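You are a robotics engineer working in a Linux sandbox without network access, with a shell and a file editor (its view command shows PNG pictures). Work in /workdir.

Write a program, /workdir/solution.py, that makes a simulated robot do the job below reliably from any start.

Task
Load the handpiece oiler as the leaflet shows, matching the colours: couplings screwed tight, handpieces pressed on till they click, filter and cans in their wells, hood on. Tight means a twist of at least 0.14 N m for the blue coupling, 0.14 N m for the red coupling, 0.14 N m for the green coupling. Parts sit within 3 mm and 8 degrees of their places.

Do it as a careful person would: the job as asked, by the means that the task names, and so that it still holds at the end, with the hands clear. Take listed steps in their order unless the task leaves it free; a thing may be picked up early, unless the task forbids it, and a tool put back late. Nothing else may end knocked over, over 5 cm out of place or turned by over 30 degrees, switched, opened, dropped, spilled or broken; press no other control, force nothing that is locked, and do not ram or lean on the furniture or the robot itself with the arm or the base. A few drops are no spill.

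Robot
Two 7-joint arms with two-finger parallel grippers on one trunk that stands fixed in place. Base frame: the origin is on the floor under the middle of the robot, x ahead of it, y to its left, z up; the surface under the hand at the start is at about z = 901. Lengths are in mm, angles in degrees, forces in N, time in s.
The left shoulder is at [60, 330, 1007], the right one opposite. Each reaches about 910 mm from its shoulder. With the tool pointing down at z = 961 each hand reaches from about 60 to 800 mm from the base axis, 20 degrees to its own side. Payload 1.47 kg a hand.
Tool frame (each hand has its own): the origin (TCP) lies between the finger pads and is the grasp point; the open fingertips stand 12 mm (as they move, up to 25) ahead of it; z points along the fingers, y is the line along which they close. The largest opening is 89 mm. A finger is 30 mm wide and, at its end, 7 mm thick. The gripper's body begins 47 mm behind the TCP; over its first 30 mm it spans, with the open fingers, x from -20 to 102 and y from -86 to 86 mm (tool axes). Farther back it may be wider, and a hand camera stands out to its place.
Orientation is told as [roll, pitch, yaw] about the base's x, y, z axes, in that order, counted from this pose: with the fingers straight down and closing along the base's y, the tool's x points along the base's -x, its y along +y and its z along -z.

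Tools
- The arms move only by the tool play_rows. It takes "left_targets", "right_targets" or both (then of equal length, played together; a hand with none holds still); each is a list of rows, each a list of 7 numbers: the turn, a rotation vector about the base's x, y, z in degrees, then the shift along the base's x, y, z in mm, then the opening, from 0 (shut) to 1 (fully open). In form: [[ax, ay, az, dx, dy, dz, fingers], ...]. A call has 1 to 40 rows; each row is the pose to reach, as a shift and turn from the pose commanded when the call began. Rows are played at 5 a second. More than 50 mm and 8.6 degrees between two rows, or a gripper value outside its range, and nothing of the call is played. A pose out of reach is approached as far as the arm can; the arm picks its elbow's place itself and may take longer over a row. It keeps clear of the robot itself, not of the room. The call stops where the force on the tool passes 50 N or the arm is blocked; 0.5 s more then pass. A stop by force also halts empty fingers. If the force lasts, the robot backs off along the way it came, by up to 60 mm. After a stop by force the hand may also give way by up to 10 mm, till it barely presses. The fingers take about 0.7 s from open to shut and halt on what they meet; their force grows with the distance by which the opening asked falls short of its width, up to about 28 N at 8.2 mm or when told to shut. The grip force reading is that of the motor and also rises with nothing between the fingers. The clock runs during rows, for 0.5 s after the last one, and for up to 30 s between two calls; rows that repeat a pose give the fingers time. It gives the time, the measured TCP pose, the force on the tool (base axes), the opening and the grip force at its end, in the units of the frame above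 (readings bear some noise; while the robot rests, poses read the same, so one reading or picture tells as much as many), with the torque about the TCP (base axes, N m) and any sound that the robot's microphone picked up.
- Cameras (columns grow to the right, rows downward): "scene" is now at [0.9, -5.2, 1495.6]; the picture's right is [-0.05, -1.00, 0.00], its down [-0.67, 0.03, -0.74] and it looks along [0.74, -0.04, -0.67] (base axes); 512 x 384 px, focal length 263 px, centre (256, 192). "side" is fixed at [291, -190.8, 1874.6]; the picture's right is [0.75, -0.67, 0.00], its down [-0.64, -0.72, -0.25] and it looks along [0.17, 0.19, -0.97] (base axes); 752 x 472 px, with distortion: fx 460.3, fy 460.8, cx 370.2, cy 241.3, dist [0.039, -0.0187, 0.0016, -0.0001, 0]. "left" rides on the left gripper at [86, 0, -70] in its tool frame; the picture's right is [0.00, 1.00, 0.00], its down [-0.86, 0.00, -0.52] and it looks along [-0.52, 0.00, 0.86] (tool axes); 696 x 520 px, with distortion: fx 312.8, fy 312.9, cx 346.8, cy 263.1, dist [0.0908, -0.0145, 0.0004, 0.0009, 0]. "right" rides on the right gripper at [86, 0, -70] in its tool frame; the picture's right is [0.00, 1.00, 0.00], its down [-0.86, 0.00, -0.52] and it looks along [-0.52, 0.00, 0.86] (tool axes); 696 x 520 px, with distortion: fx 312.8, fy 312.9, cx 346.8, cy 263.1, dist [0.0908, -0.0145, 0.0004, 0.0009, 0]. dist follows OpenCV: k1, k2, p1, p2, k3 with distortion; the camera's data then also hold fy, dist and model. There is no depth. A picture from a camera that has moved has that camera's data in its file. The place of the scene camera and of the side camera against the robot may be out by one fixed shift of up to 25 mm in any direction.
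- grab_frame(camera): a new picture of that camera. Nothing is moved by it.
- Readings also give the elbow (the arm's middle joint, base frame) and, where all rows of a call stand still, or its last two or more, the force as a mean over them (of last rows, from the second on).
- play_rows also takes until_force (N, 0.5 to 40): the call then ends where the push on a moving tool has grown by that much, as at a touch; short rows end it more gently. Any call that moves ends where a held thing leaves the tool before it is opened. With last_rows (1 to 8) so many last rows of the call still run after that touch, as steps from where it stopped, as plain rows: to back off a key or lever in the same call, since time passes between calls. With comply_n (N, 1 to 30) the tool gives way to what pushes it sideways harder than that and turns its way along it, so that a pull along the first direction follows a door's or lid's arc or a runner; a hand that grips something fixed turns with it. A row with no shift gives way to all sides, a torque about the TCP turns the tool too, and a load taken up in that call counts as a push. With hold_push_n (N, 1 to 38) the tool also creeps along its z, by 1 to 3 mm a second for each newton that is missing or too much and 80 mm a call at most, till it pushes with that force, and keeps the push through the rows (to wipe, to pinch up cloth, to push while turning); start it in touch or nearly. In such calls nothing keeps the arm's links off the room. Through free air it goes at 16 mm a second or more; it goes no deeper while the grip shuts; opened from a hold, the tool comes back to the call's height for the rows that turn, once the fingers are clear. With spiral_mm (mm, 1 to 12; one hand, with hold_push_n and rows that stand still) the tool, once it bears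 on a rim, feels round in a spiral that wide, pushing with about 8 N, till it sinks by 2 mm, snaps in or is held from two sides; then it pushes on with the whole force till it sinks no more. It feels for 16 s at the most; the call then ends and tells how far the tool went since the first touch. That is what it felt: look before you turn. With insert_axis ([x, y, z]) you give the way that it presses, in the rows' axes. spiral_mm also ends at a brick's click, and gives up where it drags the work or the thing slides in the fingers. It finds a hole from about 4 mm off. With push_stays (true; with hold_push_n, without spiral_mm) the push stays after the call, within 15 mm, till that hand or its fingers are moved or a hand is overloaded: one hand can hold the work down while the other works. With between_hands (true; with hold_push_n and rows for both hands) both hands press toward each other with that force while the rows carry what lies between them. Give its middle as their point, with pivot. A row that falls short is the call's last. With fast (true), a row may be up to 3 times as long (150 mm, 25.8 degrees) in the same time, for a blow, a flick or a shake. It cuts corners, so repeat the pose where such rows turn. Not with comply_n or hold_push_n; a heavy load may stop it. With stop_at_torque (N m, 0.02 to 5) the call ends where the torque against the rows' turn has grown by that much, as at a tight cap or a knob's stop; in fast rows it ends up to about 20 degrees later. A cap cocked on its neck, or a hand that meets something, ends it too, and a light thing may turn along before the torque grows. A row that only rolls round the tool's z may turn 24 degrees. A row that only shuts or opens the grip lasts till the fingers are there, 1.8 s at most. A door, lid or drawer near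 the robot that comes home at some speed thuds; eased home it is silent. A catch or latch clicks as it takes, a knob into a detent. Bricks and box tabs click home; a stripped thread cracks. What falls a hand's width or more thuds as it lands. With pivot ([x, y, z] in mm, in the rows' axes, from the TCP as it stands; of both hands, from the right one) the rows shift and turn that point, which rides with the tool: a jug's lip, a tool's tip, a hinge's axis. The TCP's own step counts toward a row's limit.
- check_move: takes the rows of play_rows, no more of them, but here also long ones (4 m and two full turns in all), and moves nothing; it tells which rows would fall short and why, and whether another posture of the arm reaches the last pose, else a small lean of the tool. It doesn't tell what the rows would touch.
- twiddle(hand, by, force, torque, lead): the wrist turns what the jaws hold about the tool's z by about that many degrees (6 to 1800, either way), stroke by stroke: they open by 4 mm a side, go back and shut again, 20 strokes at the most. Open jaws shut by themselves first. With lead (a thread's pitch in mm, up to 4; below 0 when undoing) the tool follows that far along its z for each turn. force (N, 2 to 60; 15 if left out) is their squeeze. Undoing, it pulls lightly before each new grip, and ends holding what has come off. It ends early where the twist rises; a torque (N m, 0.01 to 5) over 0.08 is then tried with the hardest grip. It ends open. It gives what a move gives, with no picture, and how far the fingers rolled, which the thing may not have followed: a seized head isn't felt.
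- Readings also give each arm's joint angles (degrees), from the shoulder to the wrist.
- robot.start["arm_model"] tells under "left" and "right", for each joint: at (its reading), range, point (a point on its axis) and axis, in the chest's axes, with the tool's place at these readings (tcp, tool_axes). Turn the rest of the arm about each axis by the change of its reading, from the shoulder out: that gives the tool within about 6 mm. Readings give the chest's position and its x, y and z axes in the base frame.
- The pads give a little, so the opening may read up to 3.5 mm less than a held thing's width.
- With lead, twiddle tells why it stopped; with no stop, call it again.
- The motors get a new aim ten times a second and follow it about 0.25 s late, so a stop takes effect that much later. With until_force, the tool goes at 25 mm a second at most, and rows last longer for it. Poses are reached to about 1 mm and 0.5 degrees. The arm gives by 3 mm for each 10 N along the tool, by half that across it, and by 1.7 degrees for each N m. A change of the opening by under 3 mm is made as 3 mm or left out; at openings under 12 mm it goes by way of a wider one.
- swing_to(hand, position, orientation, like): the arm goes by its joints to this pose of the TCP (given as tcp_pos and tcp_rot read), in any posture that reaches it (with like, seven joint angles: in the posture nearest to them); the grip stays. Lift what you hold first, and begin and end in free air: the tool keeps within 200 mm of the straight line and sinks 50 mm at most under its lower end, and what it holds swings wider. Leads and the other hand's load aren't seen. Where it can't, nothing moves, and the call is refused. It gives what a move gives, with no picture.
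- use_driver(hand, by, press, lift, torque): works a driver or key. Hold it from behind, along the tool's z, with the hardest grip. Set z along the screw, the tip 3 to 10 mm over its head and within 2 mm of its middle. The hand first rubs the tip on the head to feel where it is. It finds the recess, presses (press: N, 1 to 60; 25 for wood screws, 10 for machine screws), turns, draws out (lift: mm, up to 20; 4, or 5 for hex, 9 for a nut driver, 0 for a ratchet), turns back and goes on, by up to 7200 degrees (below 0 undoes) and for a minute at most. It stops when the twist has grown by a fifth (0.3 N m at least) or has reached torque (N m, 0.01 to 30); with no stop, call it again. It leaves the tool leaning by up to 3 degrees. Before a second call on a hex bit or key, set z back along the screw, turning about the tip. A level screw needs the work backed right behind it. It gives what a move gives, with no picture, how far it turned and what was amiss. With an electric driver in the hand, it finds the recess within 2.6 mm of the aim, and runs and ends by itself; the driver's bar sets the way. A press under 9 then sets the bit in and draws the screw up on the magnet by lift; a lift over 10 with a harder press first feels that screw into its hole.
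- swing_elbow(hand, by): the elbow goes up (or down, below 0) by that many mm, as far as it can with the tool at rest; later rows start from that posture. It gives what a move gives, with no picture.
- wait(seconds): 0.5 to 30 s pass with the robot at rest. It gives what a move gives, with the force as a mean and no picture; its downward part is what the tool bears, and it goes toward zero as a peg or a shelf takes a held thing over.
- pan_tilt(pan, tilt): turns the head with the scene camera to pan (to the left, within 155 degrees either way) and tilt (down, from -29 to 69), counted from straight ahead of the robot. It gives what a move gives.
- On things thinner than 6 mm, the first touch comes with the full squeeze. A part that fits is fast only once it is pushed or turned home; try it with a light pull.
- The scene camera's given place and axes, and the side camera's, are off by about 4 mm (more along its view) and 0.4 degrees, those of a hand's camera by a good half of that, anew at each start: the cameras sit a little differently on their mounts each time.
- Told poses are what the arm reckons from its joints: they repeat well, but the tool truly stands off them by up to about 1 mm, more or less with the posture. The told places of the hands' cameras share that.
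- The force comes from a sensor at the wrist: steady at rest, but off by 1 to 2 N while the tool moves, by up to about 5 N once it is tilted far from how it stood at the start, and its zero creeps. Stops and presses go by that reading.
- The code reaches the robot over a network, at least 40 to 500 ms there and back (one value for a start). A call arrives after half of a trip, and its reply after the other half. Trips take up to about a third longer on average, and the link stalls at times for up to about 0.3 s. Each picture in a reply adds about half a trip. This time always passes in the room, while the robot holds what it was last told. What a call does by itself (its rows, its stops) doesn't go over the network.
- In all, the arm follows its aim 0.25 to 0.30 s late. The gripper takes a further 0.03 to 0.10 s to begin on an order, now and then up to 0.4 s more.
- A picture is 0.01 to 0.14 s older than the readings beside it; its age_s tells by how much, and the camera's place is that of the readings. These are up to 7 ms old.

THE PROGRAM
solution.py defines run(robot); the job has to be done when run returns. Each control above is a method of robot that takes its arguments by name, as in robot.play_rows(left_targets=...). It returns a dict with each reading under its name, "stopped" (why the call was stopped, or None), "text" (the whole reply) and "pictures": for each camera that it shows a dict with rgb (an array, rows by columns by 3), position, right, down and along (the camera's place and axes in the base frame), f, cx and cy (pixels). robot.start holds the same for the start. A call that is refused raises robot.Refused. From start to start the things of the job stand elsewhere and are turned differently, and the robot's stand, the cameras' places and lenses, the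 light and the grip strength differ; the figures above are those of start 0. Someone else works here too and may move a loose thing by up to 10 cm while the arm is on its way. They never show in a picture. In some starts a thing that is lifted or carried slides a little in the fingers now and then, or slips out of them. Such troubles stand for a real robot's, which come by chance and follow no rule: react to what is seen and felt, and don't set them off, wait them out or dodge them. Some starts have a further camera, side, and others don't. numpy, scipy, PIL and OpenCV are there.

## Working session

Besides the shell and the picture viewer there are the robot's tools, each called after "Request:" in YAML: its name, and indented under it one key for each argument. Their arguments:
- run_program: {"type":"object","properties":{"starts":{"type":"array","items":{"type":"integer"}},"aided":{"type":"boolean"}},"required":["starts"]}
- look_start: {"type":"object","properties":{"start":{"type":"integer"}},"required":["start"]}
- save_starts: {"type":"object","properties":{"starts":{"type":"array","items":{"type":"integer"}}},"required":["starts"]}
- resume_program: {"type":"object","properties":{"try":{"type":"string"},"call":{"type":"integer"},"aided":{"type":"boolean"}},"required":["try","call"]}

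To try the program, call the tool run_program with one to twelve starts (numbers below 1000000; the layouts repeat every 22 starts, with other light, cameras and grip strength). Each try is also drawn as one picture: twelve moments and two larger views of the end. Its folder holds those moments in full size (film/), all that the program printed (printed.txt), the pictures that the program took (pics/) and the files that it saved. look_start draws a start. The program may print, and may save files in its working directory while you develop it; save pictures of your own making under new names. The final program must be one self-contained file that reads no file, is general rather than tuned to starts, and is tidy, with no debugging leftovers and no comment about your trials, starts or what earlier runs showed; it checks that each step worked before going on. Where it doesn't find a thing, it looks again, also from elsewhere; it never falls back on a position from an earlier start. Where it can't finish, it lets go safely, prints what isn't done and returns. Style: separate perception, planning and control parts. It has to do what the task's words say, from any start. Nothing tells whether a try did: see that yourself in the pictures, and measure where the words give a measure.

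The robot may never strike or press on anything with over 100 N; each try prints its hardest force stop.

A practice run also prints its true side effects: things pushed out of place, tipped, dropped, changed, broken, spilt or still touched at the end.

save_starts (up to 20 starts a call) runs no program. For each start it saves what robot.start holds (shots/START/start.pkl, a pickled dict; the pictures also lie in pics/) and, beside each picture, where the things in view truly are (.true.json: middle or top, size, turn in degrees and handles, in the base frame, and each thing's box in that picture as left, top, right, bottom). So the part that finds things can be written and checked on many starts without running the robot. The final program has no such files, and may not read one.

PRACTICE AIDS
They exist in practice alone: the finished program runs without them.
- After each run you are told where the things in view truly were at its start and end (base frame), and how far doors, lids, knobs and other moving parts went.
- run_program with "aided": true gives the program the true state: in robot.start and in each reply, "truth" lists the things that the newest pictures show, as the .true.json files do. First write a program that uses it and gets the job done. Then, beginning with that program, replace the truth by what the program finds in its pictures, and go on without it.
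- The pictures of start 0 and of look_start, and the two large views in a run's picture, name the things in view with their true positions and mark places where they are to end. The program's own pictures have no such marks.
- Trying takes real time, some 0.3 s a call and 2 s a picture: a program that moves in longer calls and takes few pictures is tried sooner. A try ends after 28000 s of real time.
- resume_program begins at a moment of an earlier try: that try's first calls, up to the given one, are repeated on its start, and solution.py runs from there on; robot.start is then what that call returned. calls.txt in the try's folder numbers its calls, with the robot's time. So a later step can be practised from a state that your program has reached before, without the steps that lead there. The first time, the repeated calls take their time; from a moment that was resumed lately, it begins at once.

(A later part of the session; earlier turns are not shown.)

```bash
cd /workdir && cat src/f_room.py
```

```text
SURFACE_Z = 901.0
SURE, PLAIN = 0.38, 0.6  # how well a part's model has to match the pictures: at the least, and to be beyond doubt


def seen_values(view, image, points):
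    """A picture's values at points of the room; NaN where it doesn't show them."""
    pixels = view.project(points)
    return np.where(sample(view.open, pixels) > 0.99, sample(image, pixels), np.nan)


def middle_of(values):
    """Along the first axis: the median of the values that are not NaN, or 0."""
    return np.ma.filled(np.ma.median(np.ma.masked_invalid(values), 0), 0.0)


def find_board(views, oiler):
    """The blue-grey board under the oiler, from where its tint ends on each side."""
    reds = [np.log(view.rgb[..., 0] + 5) - 0.9 * np.log(view.grey + 5) for view in views]

    def edge(outward, nearest, farthest, half_length):
        reach = np.arange(nearest, farthest, 0.5)
        grid = reach[:, None] * outward + np.linspace(-1, 1, 80)[:, None, None] * half_length * np.cross(UP, outward)
        rises = []
        for view, red in zip(views, reds):
            from_outside = oiler.local(view.camera.p) @ outward > reach
            points = oiler.at(grid - np.outer(from_outside, BOARD_THICKNESS * UP))
            rises.append(ndimage.gaussian_filter1d(seen_values(view, red, points), 2, order=1))
        return reach[middle_of(np.vstack(rises)).argmax()] + 1.5

    low = (-edge(-X, 105, 160, 220), -edge(-Y, 250, 330, 100), -BOARD_THICKNESS)
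    high = (edge(X, 105, 140, 220), edge(Y, 250, 330, 100), 0)
    return Thing("board", [Box("clear", low, high)], oiler, margin=0)


def leaflet_end(views, foot, rough):
    """The leaflet's right end, a margin past the level lines of its print; the rough one may take in what lies by it."""
    y, z = np.mgrid[rough - 30:rough + 150:2, 24:72:2]
    strip = foot.at(np.dstack([np.full(y.shape, 8), y, z]))
    light = np.log(middle_of([seen_values(view, view.grey, strip) for view in views]) + 5)
    steps = np.abs(light[:, 2:] - light[:, :-2])
    lined = ndimage.binary_opening(ndimage.binary_dilation((steps > 0.07) & (steps < 1), np.ones((1, 2))), np.ones((26, 1)))
    return max(y[lined.any(1), 0].min() - 24, rough) if lined.any() else rough


def find_surroundings(views, board):
    """Rough hulls of what stands round the board: the printed leaflet behind it and the heaps of teal cloth."""
    top = board.solids[0]
    x, y = np.mgrid[-400:300:6, -700:700:6]
    grid = np.dstack([x, y, np.full(x.shape, top.low[2])])

    def on_table(image_of):
        return middle_of([seen_values(view, image_of(view), board.pose.at(grid)) for view in views])

    def print_lines(view):
        return cv2.dilate(cv2.morphologyEx(np.log(view.grey + 5), cv2.MORPH_BLACKHAT, np.ones((5, 5))), np.ones((11, 11)))

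    def patches(mask, least):
        labels, count = ndimage.label(ndimage.binary_opening(ndimage.binary_closing(mask, iterations=2), iterations=2))
        return [cells for cells in (grid[labels == k + 1] for k in range(count)) if len(cells) >= least]

    things = []
    for cells in patches((on_table(lambda view: view.share("cloth")) > 0.5) & (top.distance(grid) > 8), 300):
        low, high = cells.min(0), cells.max(0)
        inset = np.minimum(45, (high - low) / 3)
        hulls = [Box("clear", low, high + 45 * UP), Box("clear", low + inset, high - inset + 120 * UP)]
        things.append(Thing("cloth", hulls, board.pose, margin=-5))
    for cells in patches((on_table(print_lines) > 0.09) & (x > top.high[0] + 12) & (np.abs(y) < top.high[1] + 20), 100):
        cells = cells[cells[:, 0] < np.percentile(cells[:, 0], 2) + 50]
        ys = np.unique(cells[:, 1])
        slope, front, _, _ = theilslopes([cells[cells[:, 1] == y, 0].min() for y in ys], ys)
        foot = board.pose @ Pose([front - 8, 0, top.low[2]], turn(-azimuth([1, slope]) * UP) @ turn(LEAFLET_LEAN * Y))
        right = leaflet_end(views, foot, ys[0]) - 4
        hull = Box("clear", (0, right, 0), (250, max(ys[-1], right + LEAFLET_WIDTH) + 4, 295))
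        things.append(Thing("leaflet", [hull], foot))
    return things


class Room:
    """What is known of the workplace."""

    def __init__(self, views, oiler_pose, scale):
        self.scale = scale
        self.oiler = Thing("oiler", [s.scaled(scale) for s in OILER_MARKS + OILER_BODY], oiler_pose, margin=0)
        self.board = find_board(views, oiler_pose)
        self.table = Thing("table", [Box("clear", (150, -2000, -500), (2000, 2000, 0))],
                           Pose((oiler_pose.p[2] - BOARD_THICKNESS) * UP), margin=0)
        trunk = Thing("trunk", [Box("clear", (-150, -130, 0), (100, 130, 1650))], Pose())
        self.fixed = [self.table, self.board, self.oiler, trunk] + find_surroundings(views, self.board)
        self.parts = make_parts(scale)
        self.mistaken = []  # parts with places where they seemed to be, but a closer look didn't show them

    def things(self, *without):
        return [t for t in self.fixed + self.parts if t.pose is not None and t not in without]

    def seat_of(self, part):
        return self.oiler.pose @ part.seat

    def at_seat(self, part):
        """Whether the part stands in or on what guides it to its seat."""
        return not part.lost and self._last_seen_at_seat(part)

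    def _last_seen_at_seat(self, part):
        if part.pose is None:
            return False
        off = part.pose.p - self.seat_of(part).p
        return norm(level(off)) < 3 and abs(off[2]) < part.rest + 3 and angle_between(part.pose.z, UP) < 8

    def may_rest_at(self, part, points, surface_z):
        """Where to look for a part: near its known place, or, if it is lost, wherever there is room."""
        if not part.lost:
            return part.distance(points) < 25
        ruled_out = ([t.distance(points) < -8 for t in self.fixed if t.name in ("oiler", "leaflet")]
                     + [self.board.distance(points * [1, 1, 0] + (surface_z + 4) * UP) < -3]
                     + [np.linalg.norm(points - place, axis=1) < 25 for which, place in self.mistaken if which is part])
        return ~np.any(ruled_out, 0) & (points[:, 0] > 120) & (np.linalg.norm(points[:, :2], axis=1) < 1100)

    def twist_of(self, part):
        """By how much a part is turned from how it belongs; 0 for a round one."""
        period = {"handpiece": 360, "hood": 180}.get(part.kind)
        return wrap(azimuth(part.pose.x) - azimuth(self.oiler.pose.x), period) if period else 0.0

    def is_home(self, part):
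        return self.at_seat(part) and part.pose.p[2] - self.seat_of(part).p[2] < 2.5 and abs(self.twist_of(part)) < 8

    def hiding_places(self, views):
        """Places to look at that cover the table, first those of which these views show the least."""
        cells = self.board.pose.at([[x, y, 15] for x in range(-375, 226, 25) for y in range(-500, 501, 25)])
        cells = cells[np.min([t.distance(cells) for t in self.things()], 0) > 5]
        seen = sum(sight.sees(cells)[1] for sight in self.sights(views))
        doubt = 1 / ((0.2 + seen) * (30 + self.board.distance(cells))) ** 2
        apart = np.linalg.norm(cells - cells[:, None], axis=2)
        while doubt.any():
            best = ((apart < 70) @ doubt).argmax()
            doubt[apart[best] < 180] = 0
            yield cells[best]

    def sights(self, views, subject=None, also=()):
        """The views, each with how far it sees past the things other than the subject."""
        things = [t for t in self.things(subject) if not getattr(t, "lost", False)]
        return [Sight(view, things + list(also), getattr(subject, "colour", None)) for view in views]

    def move_oiler(self, pose):
        for part in self.parts:
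            if self.at_seat(part):
                part.pose = pose @ self.oiler.pose.inv() @ part.pose
        self.oiler.pose = pose

    def add_pegs(self):
        """The pegs on which the handpieces stand stay behind when those are taken."""
        peg = [Round("clear", -PEG_BASE, 0, 12).scaled(self.scale), Round("clear", 0, 18, 5).scaled(self.scale)]
        self.fixed += [Thing("peg", peg, Pose(part.pose.p), margin=0) for part in self.parts
                       if part.kind == "handpiece" and part.pose is not None and part.pose.z[2] > 0.9]

    def lost(self):
        return [part for part in self.parts if part.lost]

    def review(self, views):
        """Looks afresh for the loose parts, and then for any that have left their seats."""
        for in_doubt in (self.loose, partial(self.moved, views)):
            for part in in_doubt():
                part.lost = True
            self.update(self.lost(), views)

    def update(self, parts, views):
        """Looks for these parts: first for those that show plainly, which then can't be taken for others."""
        missing = sorted(parts, key=lambda part: -part.height)
        for least in (PLAIN, PLAIN, SURE)[len(missing) == 1:]:
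            for part in list(missing):
                pose = self.find(part, views, least)
                if pose:
                    part.pose, part.lost = pose, False
                    missing.remove(part)
        for part in missing:
            part.lost = True

    def find(self, part, views, least):
        """Looks for a resting part in these views; gives its pose, or None if it doesn't show as surely as that."""
        sights = self.sights(views, part)
        if self._last_seen_at_seat(part):
            pose, sureness = find_seated(sights, part, Pose(self.seat_of(part).p, turn_onto(part.pose.z, UP) @ part.pose.R))
            if sureness > 0.7 * least:
                return pose
        for levels in (self._surfaces(part), self.table.pose.p[2] + np.array([25, 48, 68])):
            pose, sureness = find_part(sights, part, levels, partial(self.may_rest_at, part))
            if sureness > least:
                pose = self._settled(sights, part, pose)
                return spin_handpiece(sights, part, pose) if part.kind == "handpiece" else pose
        return None

    def _surfaces(self, part):
        table, board = self.table.pose.p[2], self.board.pose.p[2]
        return [table, board] + [board + PEG_BASE * self.scale] * (part.kind == "handpiece")

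    def loose(self):
        return [part for part in self.parts if not part.lost and not self.at_seat(part)]

    def moved(self, views):
        """The parts that these views show to have left their places."""
        return [part for part in self.parts if not part.lost and shows(self.sights(views, part), part) is False]

    def shift_of(self, part, views):
        """The small, level shift by which these views correct a part's pose; None if it has left its place."""
        sights = self.sights(views, part)
        if shows(sights, part) is None:
            return np.zeros(3)
        pose, sureness = refine_part(sights, part, part.pose, (9, 4, 3), settled=True)
        shift = level(pose.at(part.key.middle) - part.pose.at(part.key.middle))
        return shift if sureness > SURE and norm(shift) < 6 and pose.angle_to(part.pose) < 12 else None

    def _settled(self, sights, part, pose):
        """Sets a fitted pose flat on the table or the board, if it nearly is so."""
        flat = min((UP, -UP, unit(level(pose.z))), key=lambda axis: angle_between(axis, pose.z))
        if angle_between(flat, pose.z) < 7:
            pose = pose.turned(turn_of(turn_onto(pose.z, flat)), pose.at(part.key.middle))
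        surfaces = self._surfaces(part)[::2 if part.kind == "handpiece" and pose.z[2] > 0.9 else 1]
        drop = min((lowest_point(part, pose) - z for z in surfaces), key=abs)
        if abs(drop) < 2.5:
            pose = refine_part(sights, part, pose.shifted(-drop * UP), (4, 3), settled=True)[0]
        return pose
```

```bash
cd /workdir && cat src/p_kin.py && sed -n 1,215p src/q_plan.py
```

```text
# ======================================================================================
# Planning
# ======================================================================================

class Arm:
    """Kinematics of one arm, from the model that the robot tells."""

    REACH_WEIGHT = 250.0

    def __init__(self, model, chest):
        self.zero = np.array(model["at"], float)
        self.low, self.high = np.array(model["range"], float).T
        self.points = chest.at(model["point"])
        self.axes = unit(np.array(model["axis"], float) @ chest.R.T)
        x, _, z = np.array(model["tool_axes"], float) @ chest.R.T
        self.tool = Pose(chest.at(model["tcp"]), axes_along(z, x))
        self.shoulder = self.points[0]
        self.skew = np.array([np.cross(np.eye(3), a) for a in self.axes])
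        self.skew2 = self.skew @ self.skew

    def forward(self, q):
        """For postures (n, 7): the joints' points and axes, and the tool's place and axes."""
        angles = np.radians(np.atleast_2d(q) - self.zero)
        n = len(angles)
        turns = (np.eye(3) + np.sin(angles)[..., None, None] * self.skew
                 + (1 - np.cos(angles))[..., None, None] * self.skew2)
        R, t = np.tile(np.eye(3), (n, 1, 1)), np.zeros((n, 3))
        points, axes = np.empty((n, 7, 3)), np.empty((n, 7, 3))
        for i in range(7):
            points[:, i] = R @ self.points[i] + t
            axes[:, i] = R @ self.axes[i]
            R = R @ turns[:, i]
            t = points[:, i] - R @ self.points[i]
        return points, axes, R @ self.tool.p + t, R @ self.tool.R

    def pose(self, q):
        _, _, p, R = self.forward(q)
        return Pose(p[0], R[0])

    def _linearised(self, q, goal_p, goal_R):
        points, axes, p, R = self.forward(q)
        J = np.concatenate([np.cross(axes, p[:, None] - points) / self.REACH_WEIGHT, axes], 2).transpose(0, 2, 1)
        twist = Rotation.from_matrix(goal_R @ R.transpose(0, 2, 1)).as_rotvec()
        return J, np.concatenate([(goal_p - p) / self.REACH_WEIGHT, twist], 1)

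    def _stepped(self, q, goal_p, goal_R, steps, free=(1,) * 7):
        q = np.array(q, float)
        for _ in range(steps):
            J, error = self._linearised(q, goal_p, goal_R)
            J = J * free
            error *= np.minimum(1, 0.45 / np.maximum(np.linalg.norm(error, axis=1, keepdims=True), 1e-9))
            gram = J @ J.transpose(0, 2, 1) + (1e-3 + 0.1 * (error ** 2).sum(1))[:, None, None] * np.eye(6)
            q += np.degrees((J.transpose(0, 2, 1) @ np.linalg.solve(gram, error[..., None]))[..., 0])
        return q

    def track(self, q, goal_p, goal_R, steps=6):
        """Postures that reach the goals with the least joint travel from q, and how easy each is.

        The ease is below 0 where a goal is missed, and grows with the distance from limits and singular postures.
        """
        q = self._stepped(q, goal_p, goal_R, steps)
        return q, self.ease(q, goal_p, goal_R)

    def ease(self, q, goal_p, goal_R):
        J, error = self._linearised(q, goal_p, goal_R)
        agility = np.sqrt(np.maximum(np.linalg.eigvalsh(J @ J.transpose(0, 2, 1))[:, 0], 0))
        room = np.minimum(q - self.low, self.high - q).min(1)
        ease = np.minimum((agility - 0.09) / 0.15, (room - 6) / 25)
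        return np.where(np.linalg.norm(error, axis=1) < 0.006, np.minimum(ease, 1), -1.0)

    def allows(self, q):
        return ((q > self.low + 3) & (q < self.high - 3)).all(1)

    def raised(self, q, degrees):
        """The posture with the whole arm swung upward at the shoulder."""
        points, axes, tool, _ = self.forward(q)
        return q + degrees * np.sign(np.cross(axes[0, 1], tool[0] - points[0, 1])[2]) * np.eye(7)[1]

    def solve(self, goal_p, goal_R):
        """Elbow-up postures for the goals, and their ease."""
        goal_p, goal_R = np.atleast_2d(goal_p), np.reshape(goal_R, (-1, 3, 3))
        q, ease = self._solved(goal_p, goal_R, [0, 10, 0, 90, 0, 80, 0])
        awkward = np.flatnonzero(((ease < 0) | (np.abs(q[:, 4]) > 90)) & (goal_R[:, 2, 2] > -0.75))
        if len(awkward):
            other, other_ease = self._solved(goal_p[awkward], goal_R[awkward], [0, 10, 0, 125, 0, -35, 0])
            bent, other_bent = (np.abs(a[:, 4]) + np.abs(a[:, 5] - 80) for a in (q[awkward], other))
            better = np.where(ease[awkward] < 0, other_bent < 200, (other_ease >= 0) & (other_bent < bent))
            q[awkward[better]], ease[awkward[better]] = other[better], other_ease[better]
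        return q, ease

    def _solved(self, goal_p, goal_R, seed):
        wrist = goal_p - 247 * goal_R[:, :, 2] - self.shoulder
        q = np.tile(np.array(seed, float), (len(goal_p), 1))
        q[:, 0] = np.sign(self.axes[0, 2]) * np.degrees(np.arctan2(wrist[:, 1], wrist[:, 0]))
        _, axes, _, R = self.forward(q)
        rest = Rotation.from_matrix(goal_R @ R.transpose(0, 2, 1)).as_quat()
        q[:, 6] = wrap(np.degrees(2 * np.arctan2((rest[:, :3] * axes[:, 6]).sum(1), rest[:, 3])))
        q = self._stepped(q, goal_p, goal_R, 12, free=(1, 1, 0, 1, 1, 1, 1))
        q[:, 6] = wrap(q[:, 6])
        return self.track(q, goal_p, goal_R, 3)

    def spine(self, q):
        """Points along the middle of the arm, from the shoulder to the wrist."""
        points, axes, _, _ = self.forward(q)
        shoulder, upper, elbow, wrist = (points[:, i] for i in (1, 2, 3, 5))
        bend = wrist + axes[:, 4] * ((elbow - wrist) * axes[:, 4]).sum(1, keepdims=True)
        return np.stack([shoulder, upper, elbow, bend, wrist], 1)

    def balls(self, q):
        """Middles of balls of ARM_RADIUS that together enclose the arm."""
        shoulder, upper, elbow, bend, wrist = self.spine(q).transpose(1, 0, 2)
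        return np.concatenate([np.linspace(shoulder, upper, 4, axis=1)[:, 1:], elbow[:, None],
                               np.linspace(bend, wrist, 8, axis=1)], 1)


ARM_RADIUS = 70.0
ROOMY = 8.0


class Variety:
    """Stirs numbers a little, and more after each trouble, so that a new attempt differs from the last."""

    def __init__(self):
        self.amount, self.chance = 0.0, np.random.default_rng(0)

    def stir(self, values, scale=1.0):
        return values + self.amount * np.asarray(scale) * (self.chance.random(np.shape(values)) - 0.5)


@lru_cache(maxsize=64)
def hand_clouds(gap):
    """The hand as clouds of points, each with the distance that it has to keep from things."""
    fingers = finger_boxes(gap)
    return ([(box.skin(7), 1.2) for box in fingers[:2]] + [(box.skin(11), 1.5) for box in fingers[2:]]
            + [(solid.skin(16), 4.0) for solid in PALM])


def part_clouds(part, in_tool):
    return [(in_tool.at(solid.skin()), 1.0) for solid in part.solids]


def slack(clouds, places, axes, things, most):
    """For many poses: by how much the clouds clear the things, up to most. Below 0 they are too near."""
    least = np.broadcast_to(most, len(places)).astype(float)
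    for points, margin in clouds:
        middle = points.mean(0)
        radius = np.linalg.norm(points - middle, axis=1).max()
        live = np.flatnonzero(least > -ROOMY)
        middles = places[live] + axes[live] @ middle
        for thing in things if len(live) else ():
            local = thing.pose.local(middles)
            hub, extent = local.mean(0), norm(np.ptp(local, axis=0))
            keep = margin + thing.margin
            for solid in thing.solids:
                if solid.distance(hub) - extent - radius - keep > least.max():
                    continue
                near = live[solid.distance(local) - radius - keep < least[live]]
                if len(near):
                    cloud = thing.pose.local(places[near, None] + points @ axes[near].transpose(0, 2, 1))
                    least[near] = np.minimum(least[near], solid.distance(cloud).min(1) - keep)
    return np.maximum(least, -ROOMY)


def arm_slack(arm, q, things):
    balls = arm.balls(q)
    return np.min([t.distance(balls).min(1) - t.margin for t in things], 0) - ARM_RADIUS


def arm_as_thing(arm, q, tool, gap):
    """An arm with its hand, as something for the other arm and its camera to get round."""
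    joints = tool.local(arm.spine(q)[0])
    links = [rod("white", a - 45 * unit(b - a), b + 45 * unit(b - a), 58) for a, b in zip(joints, joints[1:])]
    return Thing("arm", finger_boxes(gap) + PALM + links, tool, margin=25)


class Grips:
    """The ways to hold a part: tool poses in its frame, for each style of grip at each spin about its axis."""

    def __init__(self, part):
        tip = fingertip(part.width)
        radius = part.width / 2
        flat_sided = part.kind not in ("coupling", "handpiece", "filter", "can")
        depths = (14.6, 18, 22) if flat_sided else sorted({radius - 9.5, radius - 6, radius - 2, max(radius - 2, 14.6)})
        shank = np.outer(np.arange(*part.shank, 0.5), UP)
        enough = min(20, 0.7 * np.ptp(part.shank))
        tools, quality, back = [], [], []
        for lean, height, depth in itertools.product(range(-90, 91, 10), part.finger_heights, depths):
            R = tool_down(0, lean)
            side = 1 if lean >= 0 else -1
            corners = np.array([[-PAD_HALF_WIDTH, 0, tip], [PAD_HALF_WIDTH, 0, tip]]) @ R.T
            tool = Pose([side * (depth - (side * corners[:, 0]).max()), 0, height - corners[:, 2].min()], R)
            x, _, z = tool.local(shank).T
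            held = 0.5 * np.sum((np.abs(x) < PAD_HALF_WIDTH - 2) & (z < tip - 1.5) & (z > tip - PAD_LENGTH + 2))
            if held >= 0.45 * enough and (lean or depth >= 13):
                tools.append(tool)
                quality.append(min(held / enough, 1) + 0.3 * min(depth / 12, 1))
                back.append(max(55, part.height - height + 20))
        spins = [Pose(R=turn(a * UP)) for a in range(0, 360, 180 if flat_sided else 15)]
        self.shape = (len(tools), len(spins))
        self.places, self.axes = stacked([spin @ tool for tool in tools for spin in spins])
        self.quality = np.array(quality)
        self.off_palm = slack(hand_clouds(part.width)[8:], self.places, self.axes, [Thing("", part.solids, Pose(), 0)], 1) > 0
        self.back = np.repeat(back, len(spins))


def by_its_ends(part):
    """A lying part taken as an upright block, whose two ends the fingers are to hold."""
    radius = part.width / 2
    pose = Pose(part.pose.at(part.height / 2 * UP), axes_along(UP, np.cross(part.pose.z, UP)))
    pose.p[2] = lowest_point(part, part.pose)
    block = Box(part.colour, (-radius, -part.height / 2, 0), (radius, part.height / 2, 2 * radius))
    return Part(part.name, [block], pose, kind=f"lying {part.kind}", width=part.height, shank=(radius - 4, radius + 4),
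                finger_heights=(2.2, 6))


@dataclass
class Hold:
    """Where a hand works on a part: its pose there, drawn back from it, and with the part lifted."""
    side: str
    pose: Pose
    back: Pose
    back_joints: np.ndarray
    lifted: Pose
    lifted_joints: np.ndarray
    width: float
    opening: float


class Holds:
    """Many tool poses, each rated for each arm by the room round it and the ease of reaching it."""

    def __init__(self, arms, places, axes, back, lift, gaps, things, usable=True):
        self.places, self.axes, self.lift, self.gaps = places, axes, lift * UP, gaps
        self.back = np.reshape(back, (-1, 1)) * unit(UP - axes[:, :, 2])
        self.room = np.where(usable, ROOMY, -ROOMY)
        for gap, shift in ([(max(gaps), share * self.back) for share in (0, 0.3, 0.6, 1)]
                           + [(min(gaps), share * self.lift) for share in (0, 0.5, 1)]):
            self.room = slack(hand_clouds(gap), places + shift, axes, things, self.room)
            self.room[self.room < 0] = -ROOMY
        self.merit, self.joints = {}, {}
        for side, arm in arms.items():
            self.merit[side] = np.full(len(places), -np.inf)
            self.joints[side] = np.zeros((2, len(places), 7))
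            free = np.flatnonzero(self.room >= 0)
            if len(free):
                self._reach(side, arm, free, things)

    def _reach(self, side, arm, free, things):
        q, ease = arm.solve(self.places[free], self.axes[free])
        for k, shift in enumerate((self.back, self.lift)):
            self.joints[side][k, free], there = arm.track(q, (self.places + shift)[free], self.axes[free])
            ease = np.minimum(ease, there)
        lean = np.degrees(np.arccos(np.clip(-self.axes[free, 2, 2], -1, 1)))
        stretch = np.linalg.norm(self.places[free] - arm.shoulder, axis=1)
        merit = (0.4 * self.room[free] / ROOMY + 1.5 * np.minimum(ease, 0.4) - lean / 150 - stretch / 1500
                 - np.abs(q[:, 6]) / 2000 - np.abs(self.axes[free, 2, 1]))
        self.merit[side][free] = np.where((ease >= 0) & (arm_slack(arm, q, things) >= 0), merit, -np.inf)

    def hold(self, side, index):
        pose = Pose(self.places[index], self.axes[index])
        back_joints, lifted_joints = self.joints[side][:, index]
        return Hold(side, pose, pose.shifted(self.back[index]), back_joints, pose.shifted(self.lift), lifted_joints,
                    min(self.gaps), max(self.gaps))

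    def best(self):
        side = max(self.merit, key=lambda s: self.merit[s].max())
        index = self.merit[side].argmax()
        return self.hold(side, index) if np.isfinite(self.merit[side][index]) else None


@dataclass
class Move:
    """One hand takes a part and sets it down elsewhere."""
    part: Part
    take: Hold
    leave: Hold
    merit: float
    to_seat: bool = False


class Planner:
    """Chooses grips, places to change a grip, viewpoints and routes."""

    def __init__(self, room, arms, variety):
        self.room, self.arms, self.variety = room, arms, variety
        self.grips = {}

    def next_move(self, part):
        """The move that takes a part to its seat, or else a step nearer to that; None if there is none."""
        cloth = [t for t in self.room.fixed if t.name == "cloth"]
        move = self._advance(part, 16, []) or self._advance(part, 8, []) or self._advance(part, 10, cloth)
        if move:
            return move
        near = self.loose_near(part.centre, part)
        for blocking in [[other] for other in near[:3]] + [near[:2], near]:
            if blocking and self._advance(part, 8, cloth + blocking):
                return self.move_away(blocking, part.centre)
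        return None

    def _advance(self, part, spare, ignored):
        things = self.room.things(part, *ignored)
        takes = self._holds(part, part.pose, spare, things)
        if takes.best():
            seat = self._holds(part, self.room.seat_of(part).shifted(part.rest * UP), spare, things)
            move = self._pair(part, takes, seat)
            if move:
                return replace(move, to_seat=True)
            move = self._regrip(part, takes, seat, spare, things)
            if move:
                return move
        return self._lay_anew(part, takes, spare, things) if abs(part.pose.z[2]) < 0.8 else None

    def loose_near(self, point, but):
        """The loose parts round a point, the nearest first."""
        loose = [p for p in self.room.parts if p is not but and p.pose is not None and not self.room.at_seat(p)]
        return sorted((p for p in loose if p.distance(point) < 170), key=lambda p: p.distance(point))

    def move_away(self, parts, point):
        """A move that takes one of these parts away from a point."""
        for part in parts:
            things = self.room.things(part)
            takes = self._holds(part, part.pose, 10, things)
            for spot in self._free_spots(part, point)[:6] if takes.best() else ():
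                move = self._pair(part, takes, self._holds(part, self._resting(part, spot, part.pose.R), 10, things))
                if move:
                    return move
        return None

    def _holds(self, part, pose, spare, things):
        if part.kind not in self.grips:
```

```bash
cd /workdir && sed -n 216,425p src/q_plan.py
```

```text
            self.grips[part.kind] = Grips(part)
        grips = self.grips[part.kind]
        axes = pose.R @ grips.axes
        usable = grips.off_palm & (np.abs(axes[:, 2, 1]) < 0.55) & (axes[:, 2, 2] < -0.15)
        return Holds(self.arms, pose.at(grips.places), axes, grips.back, self.lift(part, pose),
                     (part.width, part.width + spare), things, usable)

    def lift(self, part, pose):
        """How far a part has to go straight up to be free."""
        over_handpieces = part.kind == "hood" and self.room.oiler.distance(pose.p) < 25
        return part.solids[1].high[2] + 5 if over_handpieces else 45.0

    def _pair(self, part, takes, leaves):
        """The best grip that works at both ends; a round part may be spun in between."""
        grips = self.grips[part.kind]
        spins = grips.shape[1]
        same = np.where(np.eye(spins), 0, 0 if part.kind in ("coupling", "filter", "can", "hood") else -np.inf)
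        moves = []
        for side in self.arms:
            a, b = (self.variety.stir(holds.merit[side]).reshape(grips.shape) for holds in (takes, leaves))
            merit = grips.quality[:, None, None] + a[:, :, None] + b[:, None] + same
            style, i, j = np.unravel_index(merit.argmax(), merit.shape)
            if np.isfinite(merit.max()):
                moves.append(Move(part, takes.hold(side, style * spins + i), leaves.hold(side, style * spins + j),
                                  merit.max()))
        return max(moves, key=lambda move: move.merit, default=None)

    def _free_spots(self, part, shun=None):
        """Bare places on the table in front of the robot, the roomiest and most central first."""
        spots = np.array([[x, y, self.room.table.pose.p[2]] for x in (310, 350, 390, 430) for y in range(-300, 301, 60)])
        free = np.min([t.distance(spots + 5 * UP) + 50 * (t is self.room.board)
                       for t in self.room.things(part, self.room.table)], 0)
        if shun is not None:
            free = np.minimum(free, np.linalg.norm(spots - shun, axis=1) - 90)
        order = np.argsort(0.15 * np.linalg.norm(spots[:, :2] - [400, 0], axis=1) - np.minimum(free, 120))
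        return spots[order][free[order] > (130 if part.kind == "hood" else 85)]

    @staticmethod
    def _resting(part, spot, R):
        pose = Pose(spot - level(R[:, 2]) * part.height / 2, R)
        return pose.shifted((spot[2] - lowest_point(part, pose)) * UP)

    def _regrip(self, part, takes, seat, spare, things):
        """A move that stands the part on a free spot from where it can go to its seat."""
        options = []
        for spot in self._free_spots(part)[:10]:
            for yaw in (0, 60, -60) if part.kind in ("handpiece", "hood") else (0,):
                there = self._holds(part, Pose(spot, turn(yaw * UP)), spare, things)
                first, second = self._pair(part, takes, there), self._pair(part, there, seat)
                if first and second:
                    options.append((first.merit + second.merit, first))
            if len(options) >= 3:
                break
        return max(options, key=lambda option: option[0])[1] if options else None

    def _lay_anew(self, part, takes, spare, things):
        """A move that lays a lying part on a free spot with its top toward a shoulder, as is best for standing it up."""
        seat = self.room.seat_of(part).p
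        shoulders = sorted((arm.shoulder for arm in self.arms.values()), key=lambda shoulder: norm(shoulder - seat))
        ways = [(part, takes, turn_onto(part.pose.z, unit(level(part.pose.z))) @ part.pose.R)]
        if part.height + spare < WIDEST_GAP:
            block = by_its_ends(part)
            ways.append((block, self._holds(block, block.pose, spare, things), block.pose.R))
        ways = [way for way in ways if way[1].best()]
        for shoulder, spot in itertools.product(shoulders, self._free_spots(part)[:6]):
            spin = turn((azimuth(shoulder - spot) - azimuth(part.pose.z)) * UP)
            moves = [self._pair(held, holds, self._holds(held, self._resting(held, spot, spin @ R), spare, things))
                     for held, holds, R in ways]
            if any(moves):
                return replace(max(filter(None, moves), key=lambda move: move.merit), part=part)
        return None

    def put_aside(self, side, part, tool):
        """A hold for setting a held part down on a free spot, standing or lying as is nearer to how it is held."""
        flat = min((UP, unit(level(part.pose.z))), key=lambda axis: angle_between(axis, part.pose.z))
        R = turn_onto(part.pose.z, flat) @ part.pose.R
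        tools = [self._resting(part, spot, turn(yaw * UP) @ R) @ part.pose.inv() @ tool
                 for spot in self._free_spots(part)[:8] for yaw in range(0, 360, 30)]
        holds = (Holds({side: self.arms[side]}, *stacked([t.shifted(rise * UP) for t in tools]), part.height, 45,
                       (part.width, part.width + 16), self.room.things(part)).best() for rise in (4, 20) if tools)
        return next(filter(None, holds), None)

    def can_set_down(self, side, part, tool, goal):
        return Holds({side: self.arms[side]}, *stacked([tool]), 40, 0, (part.width, part.width + 8),
                     self.room.things(part)).best() is not None

    def screwing_hold(self, coupling):
        """A hold straight over a coupling on its stud, and the longest stroke that the wrist has room for."""
        sides = np.arange(0, 360, 15)
        point = self.room.seat_of(coupling).p + (6 + fingertip(coupling.width)) * UP
        holds = Holds(self.arms, *stacked([Pose(point, tool_down(a)) for a in sides]), 45, 0,
                      (coupling.width, coupling.width + 14), self.room.things(coupling))
        merits = dict(holds.merit)
        for stroke in (120, 90, 60, 30):
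            swept = range(-stroke // 15, 1)
            for side, merit in merits.items():
                arm = self.arms[side]
                wrist_free = np.abs(holds.joints[side][0, :, 6] + stroke * arm.axes[6] @ arm.tool.z) < 140
                holds.merit[side] = np.where(wrist_free, np.mean([np.roll(merit, -k) for k in swept], 0), -np.inf)
            if holds.best():
                return holds.best(), stroke
        return None, 0

    def swivelling_move(self, handpiece, by):
        """A move that turns a handpiece on its coupling by this angle."""
        return self._pair(handpiece, *(self._holds(handpiece, handpiece.pose.turned(a * UP), 12, self.room.things(handpiece))
                                       for a in (0, by)))

    def pressing_hold(self, handpiece):
        """A hold with the shut fingertips on the crown of a handpiece that sits on its coupling."""
        crown = handpiece.pose.at(self.room.scale * CROWN)
        for lean in (0, 5, 10, 15, 20):
            tools = [Pose(crown - fingertip(0) * R[:, 2], R) for R in (tool_down(a, lean) for a in range(0, 360, 15))]
            hold = Holds(self.arms, *stacked(tools), 25, 0, (0,), self.room.things(handpiece)).best()
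            if hold:
                return hold
        return None


def viewpoints(arm, joints, mount, targets, slopes, earlier, things, subject, variety):
    """Tool poses with postures from which the hand's camera sees some points freely, and from other sides than before.

    slopes is the range of angles from the vertical, earlier are the cameras' places so far. The best come first.
    """
    in_picture = unit([(x, y, 1) for x, y in ((0, 0.35), (0, 0.05), (0, -0.3), (-0.35, -0.3), (0.35, -0.3))])
    tools = [tool_down(side, lean) for side in range(0, 360, 15) for lean in (-30, -15, 0, 15, 30, 45, 60)]
    options = [(R, -R @ mount.R @ ray, distance) for R in tools for ray in in_picture for distance in (220, 270, 330, 400)]
    axes, backs, distances = (np.array(column) for column in zip(*options))
    slope = np.degrees(np.arccos(backs[:, 2]))
    axes, backs, distances = (a[(slope > slopes[0]) & (slope < slopes[1])] for a in (axes, backs, distances))
    target = np.mean(targets, 0)
    eyes = target + distances[:, None] * backs
    places = eyes - axes @ mount.p
    to_eyes = eyes[:, None] - targets
    x, y, z = np.moveaxis(-to_eyes @ axes @ mount.R, -1, 0)
    framed = ((np.abs(y / z + 0.05) < 0.6) & (np.abs(x / z) < np.where(y / z > 0.05, 0.25, 0.9))).all(1)
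    lines = targets + to_eyes * np.linspace(25 / distances, 1, 30)[..., None, None]
    in_sight = np.min([t.distance(lines).min((0, 2)) for t in things
                       if t is not subject and t.name not in ("table", "board", "peg")], 0)
    room = slack(hand_clouds(WIDEST_GAP), places, axes, things, np.where(framed & (in_sight > -3), 50, -ROOMY))
    free = np.flatnonzero(room > 20)
    if not len(free):
        return []
    q, ease = arm.solve(places[free], axes[free])
    apart = np.degrees(np.arccos(np.clip(backs[free] @ unit(np.reshape(earlier, (-1, 3)) - target).T, -1, 1)))
    merit = (np.minimum(in_sight[free], 18) / 12 + apart.min(1, initial=60) / 40 + np.minimum(ease, 0.4) + room[free] / 100
             - np.abs(q - joints).max(1) / 400 - np.abs(q[:, 4]) / 150 - distances[free] / 250)
    merit[(ease < 0.1) | (arm_slack(arm, q, things) < 20) | (q[:, 5] < 15)] = -np.inf
    best = np.argsort(-variety.stir(merit))[:30:6]
    return [(Pose(places[free[k]], axes[free[k]]), q[k]) for k in best if np.isfinite(merit[k])]


def route(arm, start, goal, clouds, things, keep_up=None):
    """Postures to swing through from start to goal, as clear of things as can be; None if there is no way.

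    keep_up is a direction in the tool frame that has to stay near the vertical.
    """
    def costs(nodes, pairs):
        legs = [np.linspace(nodes[i], nodes[j], int(np.abs(nodes[i] - nodes[j]) @ [10, 10, 6, 8, 4, 4, 2] / 20) + 4)
                for i, j in pairs]
        q = np.vstack(legs)
        _, _, places, axes = arm.forward(q)
        room = np.minimum(slack(clouds, places, axes, things, 45), arm_slack(arm, q, things) + 15)
        tipped = np.zeros(len(q)) if keep_up is None else np.degrees(np.arccos(np.clip((axes @ keep_up)[:, 2], -1, 1)))
        for leg in np.split(np.arange(len(q)), np.cumsum([len(leg) for leg in legs])[:-1]):
            ends, gone = leg[[0, -1]], 0.5 * np.maximum(np.arange(len(leg)) - 5, 0) - 1
            needed = np.minimum(np.minimum(room[ends[0]] + gone, room[ends[1]] + gone[::-1]), 14)
            fine = (room[leg] >= needed).all() and (room[leg] < -2).sum() < 6 and tipped[leg].max() < tipped[ends].max() + 12
            yield 15 + len(leg) + (((45 - room[leg]) / 10) ** 2).sum() if fine else np.inf

    def stopovers():
        ends = arm.forward([start, goal])[2]
        for share in (0, 1, 0.35, 0.65):
            q, place = start + share * (goal - start), ends[0] + share * (ends[1] - ends[0])
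            inward = unit(level(arm.shoulder - place))
            shifts = ((60, 0), (130, 0), (60, 70), (130, 100), (210, 0), (210, 140))[::1 if share in (0, 1) else 3]
            places = np.array([place + rise * UP + pull * inward for rise, pull in shifts])
            axes = np.tile(arm.pose(q).R, (len(places), 1, 1))
            postures, ease = arm.track(np.tile(q, (len(places), 1)), places, axes, steps=10)
            postures = np.vstack([postures[ease > -0.7], arm.raised(q, 5), arm.raised(q, 11)])
            yield from postures[arm.allows(postures) & (slack(clouds, *arm.forward(postures)[2:], things, 20) > 14)]

    def straightened(a, b):
        """The postures after a up to b, with more between them where the tool's way is much bent."""
        places = arm.forward(np.linspace(a, b, 7))[2]
        stray = np.linalg.norm(places - np.linspace(places[0], places[-1], 7), axis=1).max()
        if stray < 90 and places[:, 2].min() > places[[0, -1], 2].min() - 20:
            return [b]
        return straightened(a, (a + b) / 2) + straightened((a + b) / 2, b)

    if next(costs([start, goal], [(0, 1)])) < 130:
        return straightened(start, goal)
    nodes = [start, goal, *stopovers()]
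    pairs = list(itertools.combinations(range(len(nodes)), 2))
    graph = np.full((len(nodes), len(nodes)), np.inf)
    graph[tuple(np.transpose(pairs))] = list(costs(nodes, pairs))
    onward = dijkstra(graph, directed=False, indices=1, return_predecessors=True)[1]
    if onward[0] < 0:
        return None
    way, at = [], 0
    while at != 1:
        way += straightened(nodes[at], nodes[onward[at]])
        at = onward[at]
    return way
```

```bash
cd /workdir && cat src/r_control.py
```

```text
# ======================================================================================
# Control
# ======================================================================================

class Trouble(Exception):
    """A step didn't work out."""


class Refusal(Trouble):
    """The robot refused a call and didn't move."""


class NoWay(Trouble):
    """No free way to a pose was found, and nothing was moved."""


class Link:
    """The robot's controls and the latest readings that they gave."""

    def __init__(self, robot):
        self.robot, self.readings = robot, robot.start
        self.clicked = False  # since a part was last taken

    def call(self, control, **arguments):
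        try:
            self.readings = getattr(self.robot, control)(**arguments)
        except self.robot.Refused as refusal:
            raise Refusal(f"{control} was refused: {refusal}") from refusal
        self.clicked |= any(sound in str(self.readings.get("heard")) for sound in ("snap", "click"))
        return self.readings

    def picture(self, camera):
        return self.robot.grab_frame(camera=camera)["pictures"][camera]


class Hand:
    """One arm with its gripper, its camera and what it holds."""

    def __init__(self, link, side):
        start = link.readings
        self.link, self.side = link, side
        self.outward = 1 if side == "left" else -1
        self.arm = Arm(start["arm_model"][side], Pose(start["chest position"], np.transpose(start["chest axes"])))
        self.home = Pose([300, 520 * self.outward, 1200], tool_down(35 * self.outward, 10))
        self.aim, self.opening = self.pose, self.gap  # what was last commanded
        self.mount, self.told_mount = NOMINAL_MOUNT, None
        self.load = self.load_in_tool = None

    def read(self, name):
        return np.array(self.link.readings[f"{self.side}_{name}"], float)

    @property
    def pose(self):
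        return Pose(self.read("tcp_pos"), tool_axes(self.read("tcp_rot")))

    @property
    def joints(self):
        return self.read("joint angles")

    @property
    def gap(self):
        return float(self.read("finger_gap"))

    @property
    def force(self):
        return self.read("force")

    def as_thing(self):
        return arm_as_thing(self.arm, self.joints, self.pose, self.gap)

    def clouds(self):
        return hand_clouds(round(self.gap)) + (part_clouds(self.load, self.load_in_tool) if self.load else [])

    def _call(self, control, **arguments):
        reply = self.link.call(control, **arguments)
        self.aim = self.pose
        if self.load:
            part = self.load
            part.pose = self.pose @ self.load_in_tool
            if self.gap < 3:
                self.load, part.pose, part.lost = None, None, True
                raise Trouble(f"the {part.name} slipped out of the fingers")
        return reply

    def _play(self, poses, **options):
        rows = [[*turn_of(pose.R @ self.aim.R.T), *(pose.p - self.aim.p), min(self.opening / WIDEST_GAP, 1)]
                for pose in poses]
        return self._call("play_rows", **{f"{self.side}_targets": np.array(rows).tolist()}, **options)

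    def move(self, goal, step=15.0, **options):
        """Goes straight to a pose by so many mm a row; False if the move was stopped on the way."""
        start = self.aim
        way = goal.p - start.p
        count = int(np.clip(np.ceil(max(norm(way) / step, start.angle_to(goal) / 4)), 1, 40))
        stopped = self._play([start.towards(goal, (k + 1) / count) for k in range(count)], **options)["stopped"]
        reached = start.towards(goal, np.clip((self.pose.p - start.p) @ way / (way @ way + 1e-9), 0, 1)) if stopped else goal
        if norm(reached.p - self.pose.p) < 4:
            self.aim = reached
        return not stopped and self.aim is goal

    def draw_back(self, height, **options):
        """Goes up and backward to a height."""
        back = UP - self.aim.z
        self.move(self.aim.shifted(back * max(height - self.aim.p[2], 0) / back[2]), **options)

    def swing(self, goal, joints, splits=2):
        """Goes to a pose by the joints; where the robot refuses that, in halves, and at last by rows along that way."""
        start = self.joints
        try:
            reply = self._call("swing_to", hand=self.side, position=goal.p.tolist(),
                               orientation=tool_angles(goal.R).tolist(), like=np.asarray(joints).tolist())
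        except Refusal:
            if splits:
                self.swing(self.arm.pose((start + joints) / 2), (start + joints) / 2, splits - 1)
                return self.swing(goal, joints, splits - 1)
            way = np.linspace(start, joints, min(int(np.abs(joints - start).sum() / 3) + 3, 40))
            reply = self._play([self.arm.pose(q) for q in way[1:-1]] + [goal])
        if reply["stopped"] or norm(self.pose.p - goal.p) > 5:
            raise Trouble(f"the {self.side} arm fell short of its goal ({reply['stopped']})")
        self.aim = goal

    def set_opening(self, opening):
        if abs(opening - self.opening) > 1:
            aim, self.opening = self.aim, opening
            self._play([aim, aim])
            self.aim = aim

    def grip(self, part, width):
        self.set_opening(0)
        if not -6 < self.gap - width < 4:
            raise Trouble(f"the fingers shut to {self.gap:.0f} mm, not to the {width:.0f} mm of the {part.name}")
        self.link.clicked = False
        self.load, self.load_in_tool = part, self.pose.inv() @ part.pose
        self.load_in_tool.p[1] -= self.pose.local(part.pose.at(part.height / 2 * UP))[1]

    def let_go(self, opening):
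        self.load = None
        self.set_opening(opening)

    def nudge(self, shift):
        """Shifts the hand from what was last commanded, also against a force."""
        self._play([self.aim.shifted(shift)] * 2)

    def ease_off(self, free_force):
        """Rises until the hand feels little more than it did in free air."""
        for _ in range(4):
            push = (self.force - free_force)[2]
            if push > 2.5:
                self.nudge(0.6 * push * UP)

    def press(self, most):
        """Presses down harder and harder until something clicks, keeping the fingertips from pushing sideways."""
        tips, free_force = fingertip(0) * UP, self.force
        start = self.pose.at(tips)
        for _ in range(25):
            push, drift = self.force - free_force, self.pose.at(tips) - start
            if self.link.clicked or push[2] > most or norm(drift) > 7:
                break
            self.nudge(level(push / 8 - drift) - 2.5 * UP)
        self.ease_off(free_force)

    def feel_for_hole(self, radius, force):
        """Presses the load down and rubs it round in a spiral until it sinks."""
        self._play([self.aim] * 2, hold_push_n=force, spiral_mm=radius, insert_axis=[0, 0, -1])

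    def roll(self, degrees):
        """Turns about the fingers' own direction."""
        poses = [self.aim.turned(a * self.aim.z) for a in np.linspace(0, degrees, int(abs(degrees) / 20) + 2)[1:]]
        if not self._play(poses)["stopped"]:
            self.aim = poses[-1]

    def screw(self, by, torque):
        """Turns what lies between the fingers clockwise, stroke by stroke; True if the torque was reached."""
        reply = self._call("twiddle", hand=self.side, by=by, force=20, torque=torque, lead=1.5)
        self.opening = self.gap
        why = reply["stopped"] or ""
        if why and "torque asked" not in why:
            raise Trouble(f"the screwing stopped: {why}")
        return bool(why)

    def look(self):
        """A picture from the hand's camera, taken at rest."""
        self.link.call("wait", seconds=0.5)
        view = View(self.link.picture(self.side))
        self.told_mount = self.told_mount or self.pose.inv() @ view.told
        view.ride_on(view.told @ self.told_mount.inv(), self.mount, self.gap)
        return view

    def calibrate(self, views):
        """Finds the camera's true mount from views with open fingers, and corrects them by it."""
        mount, misfit = find_mount(views)
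        self.mount = mount if misfit < 0.6 else self.told_mount
        for view in views:
            view.ride_on(view.told @ self.told_mount.inv(), self.mount, self.gap)
```

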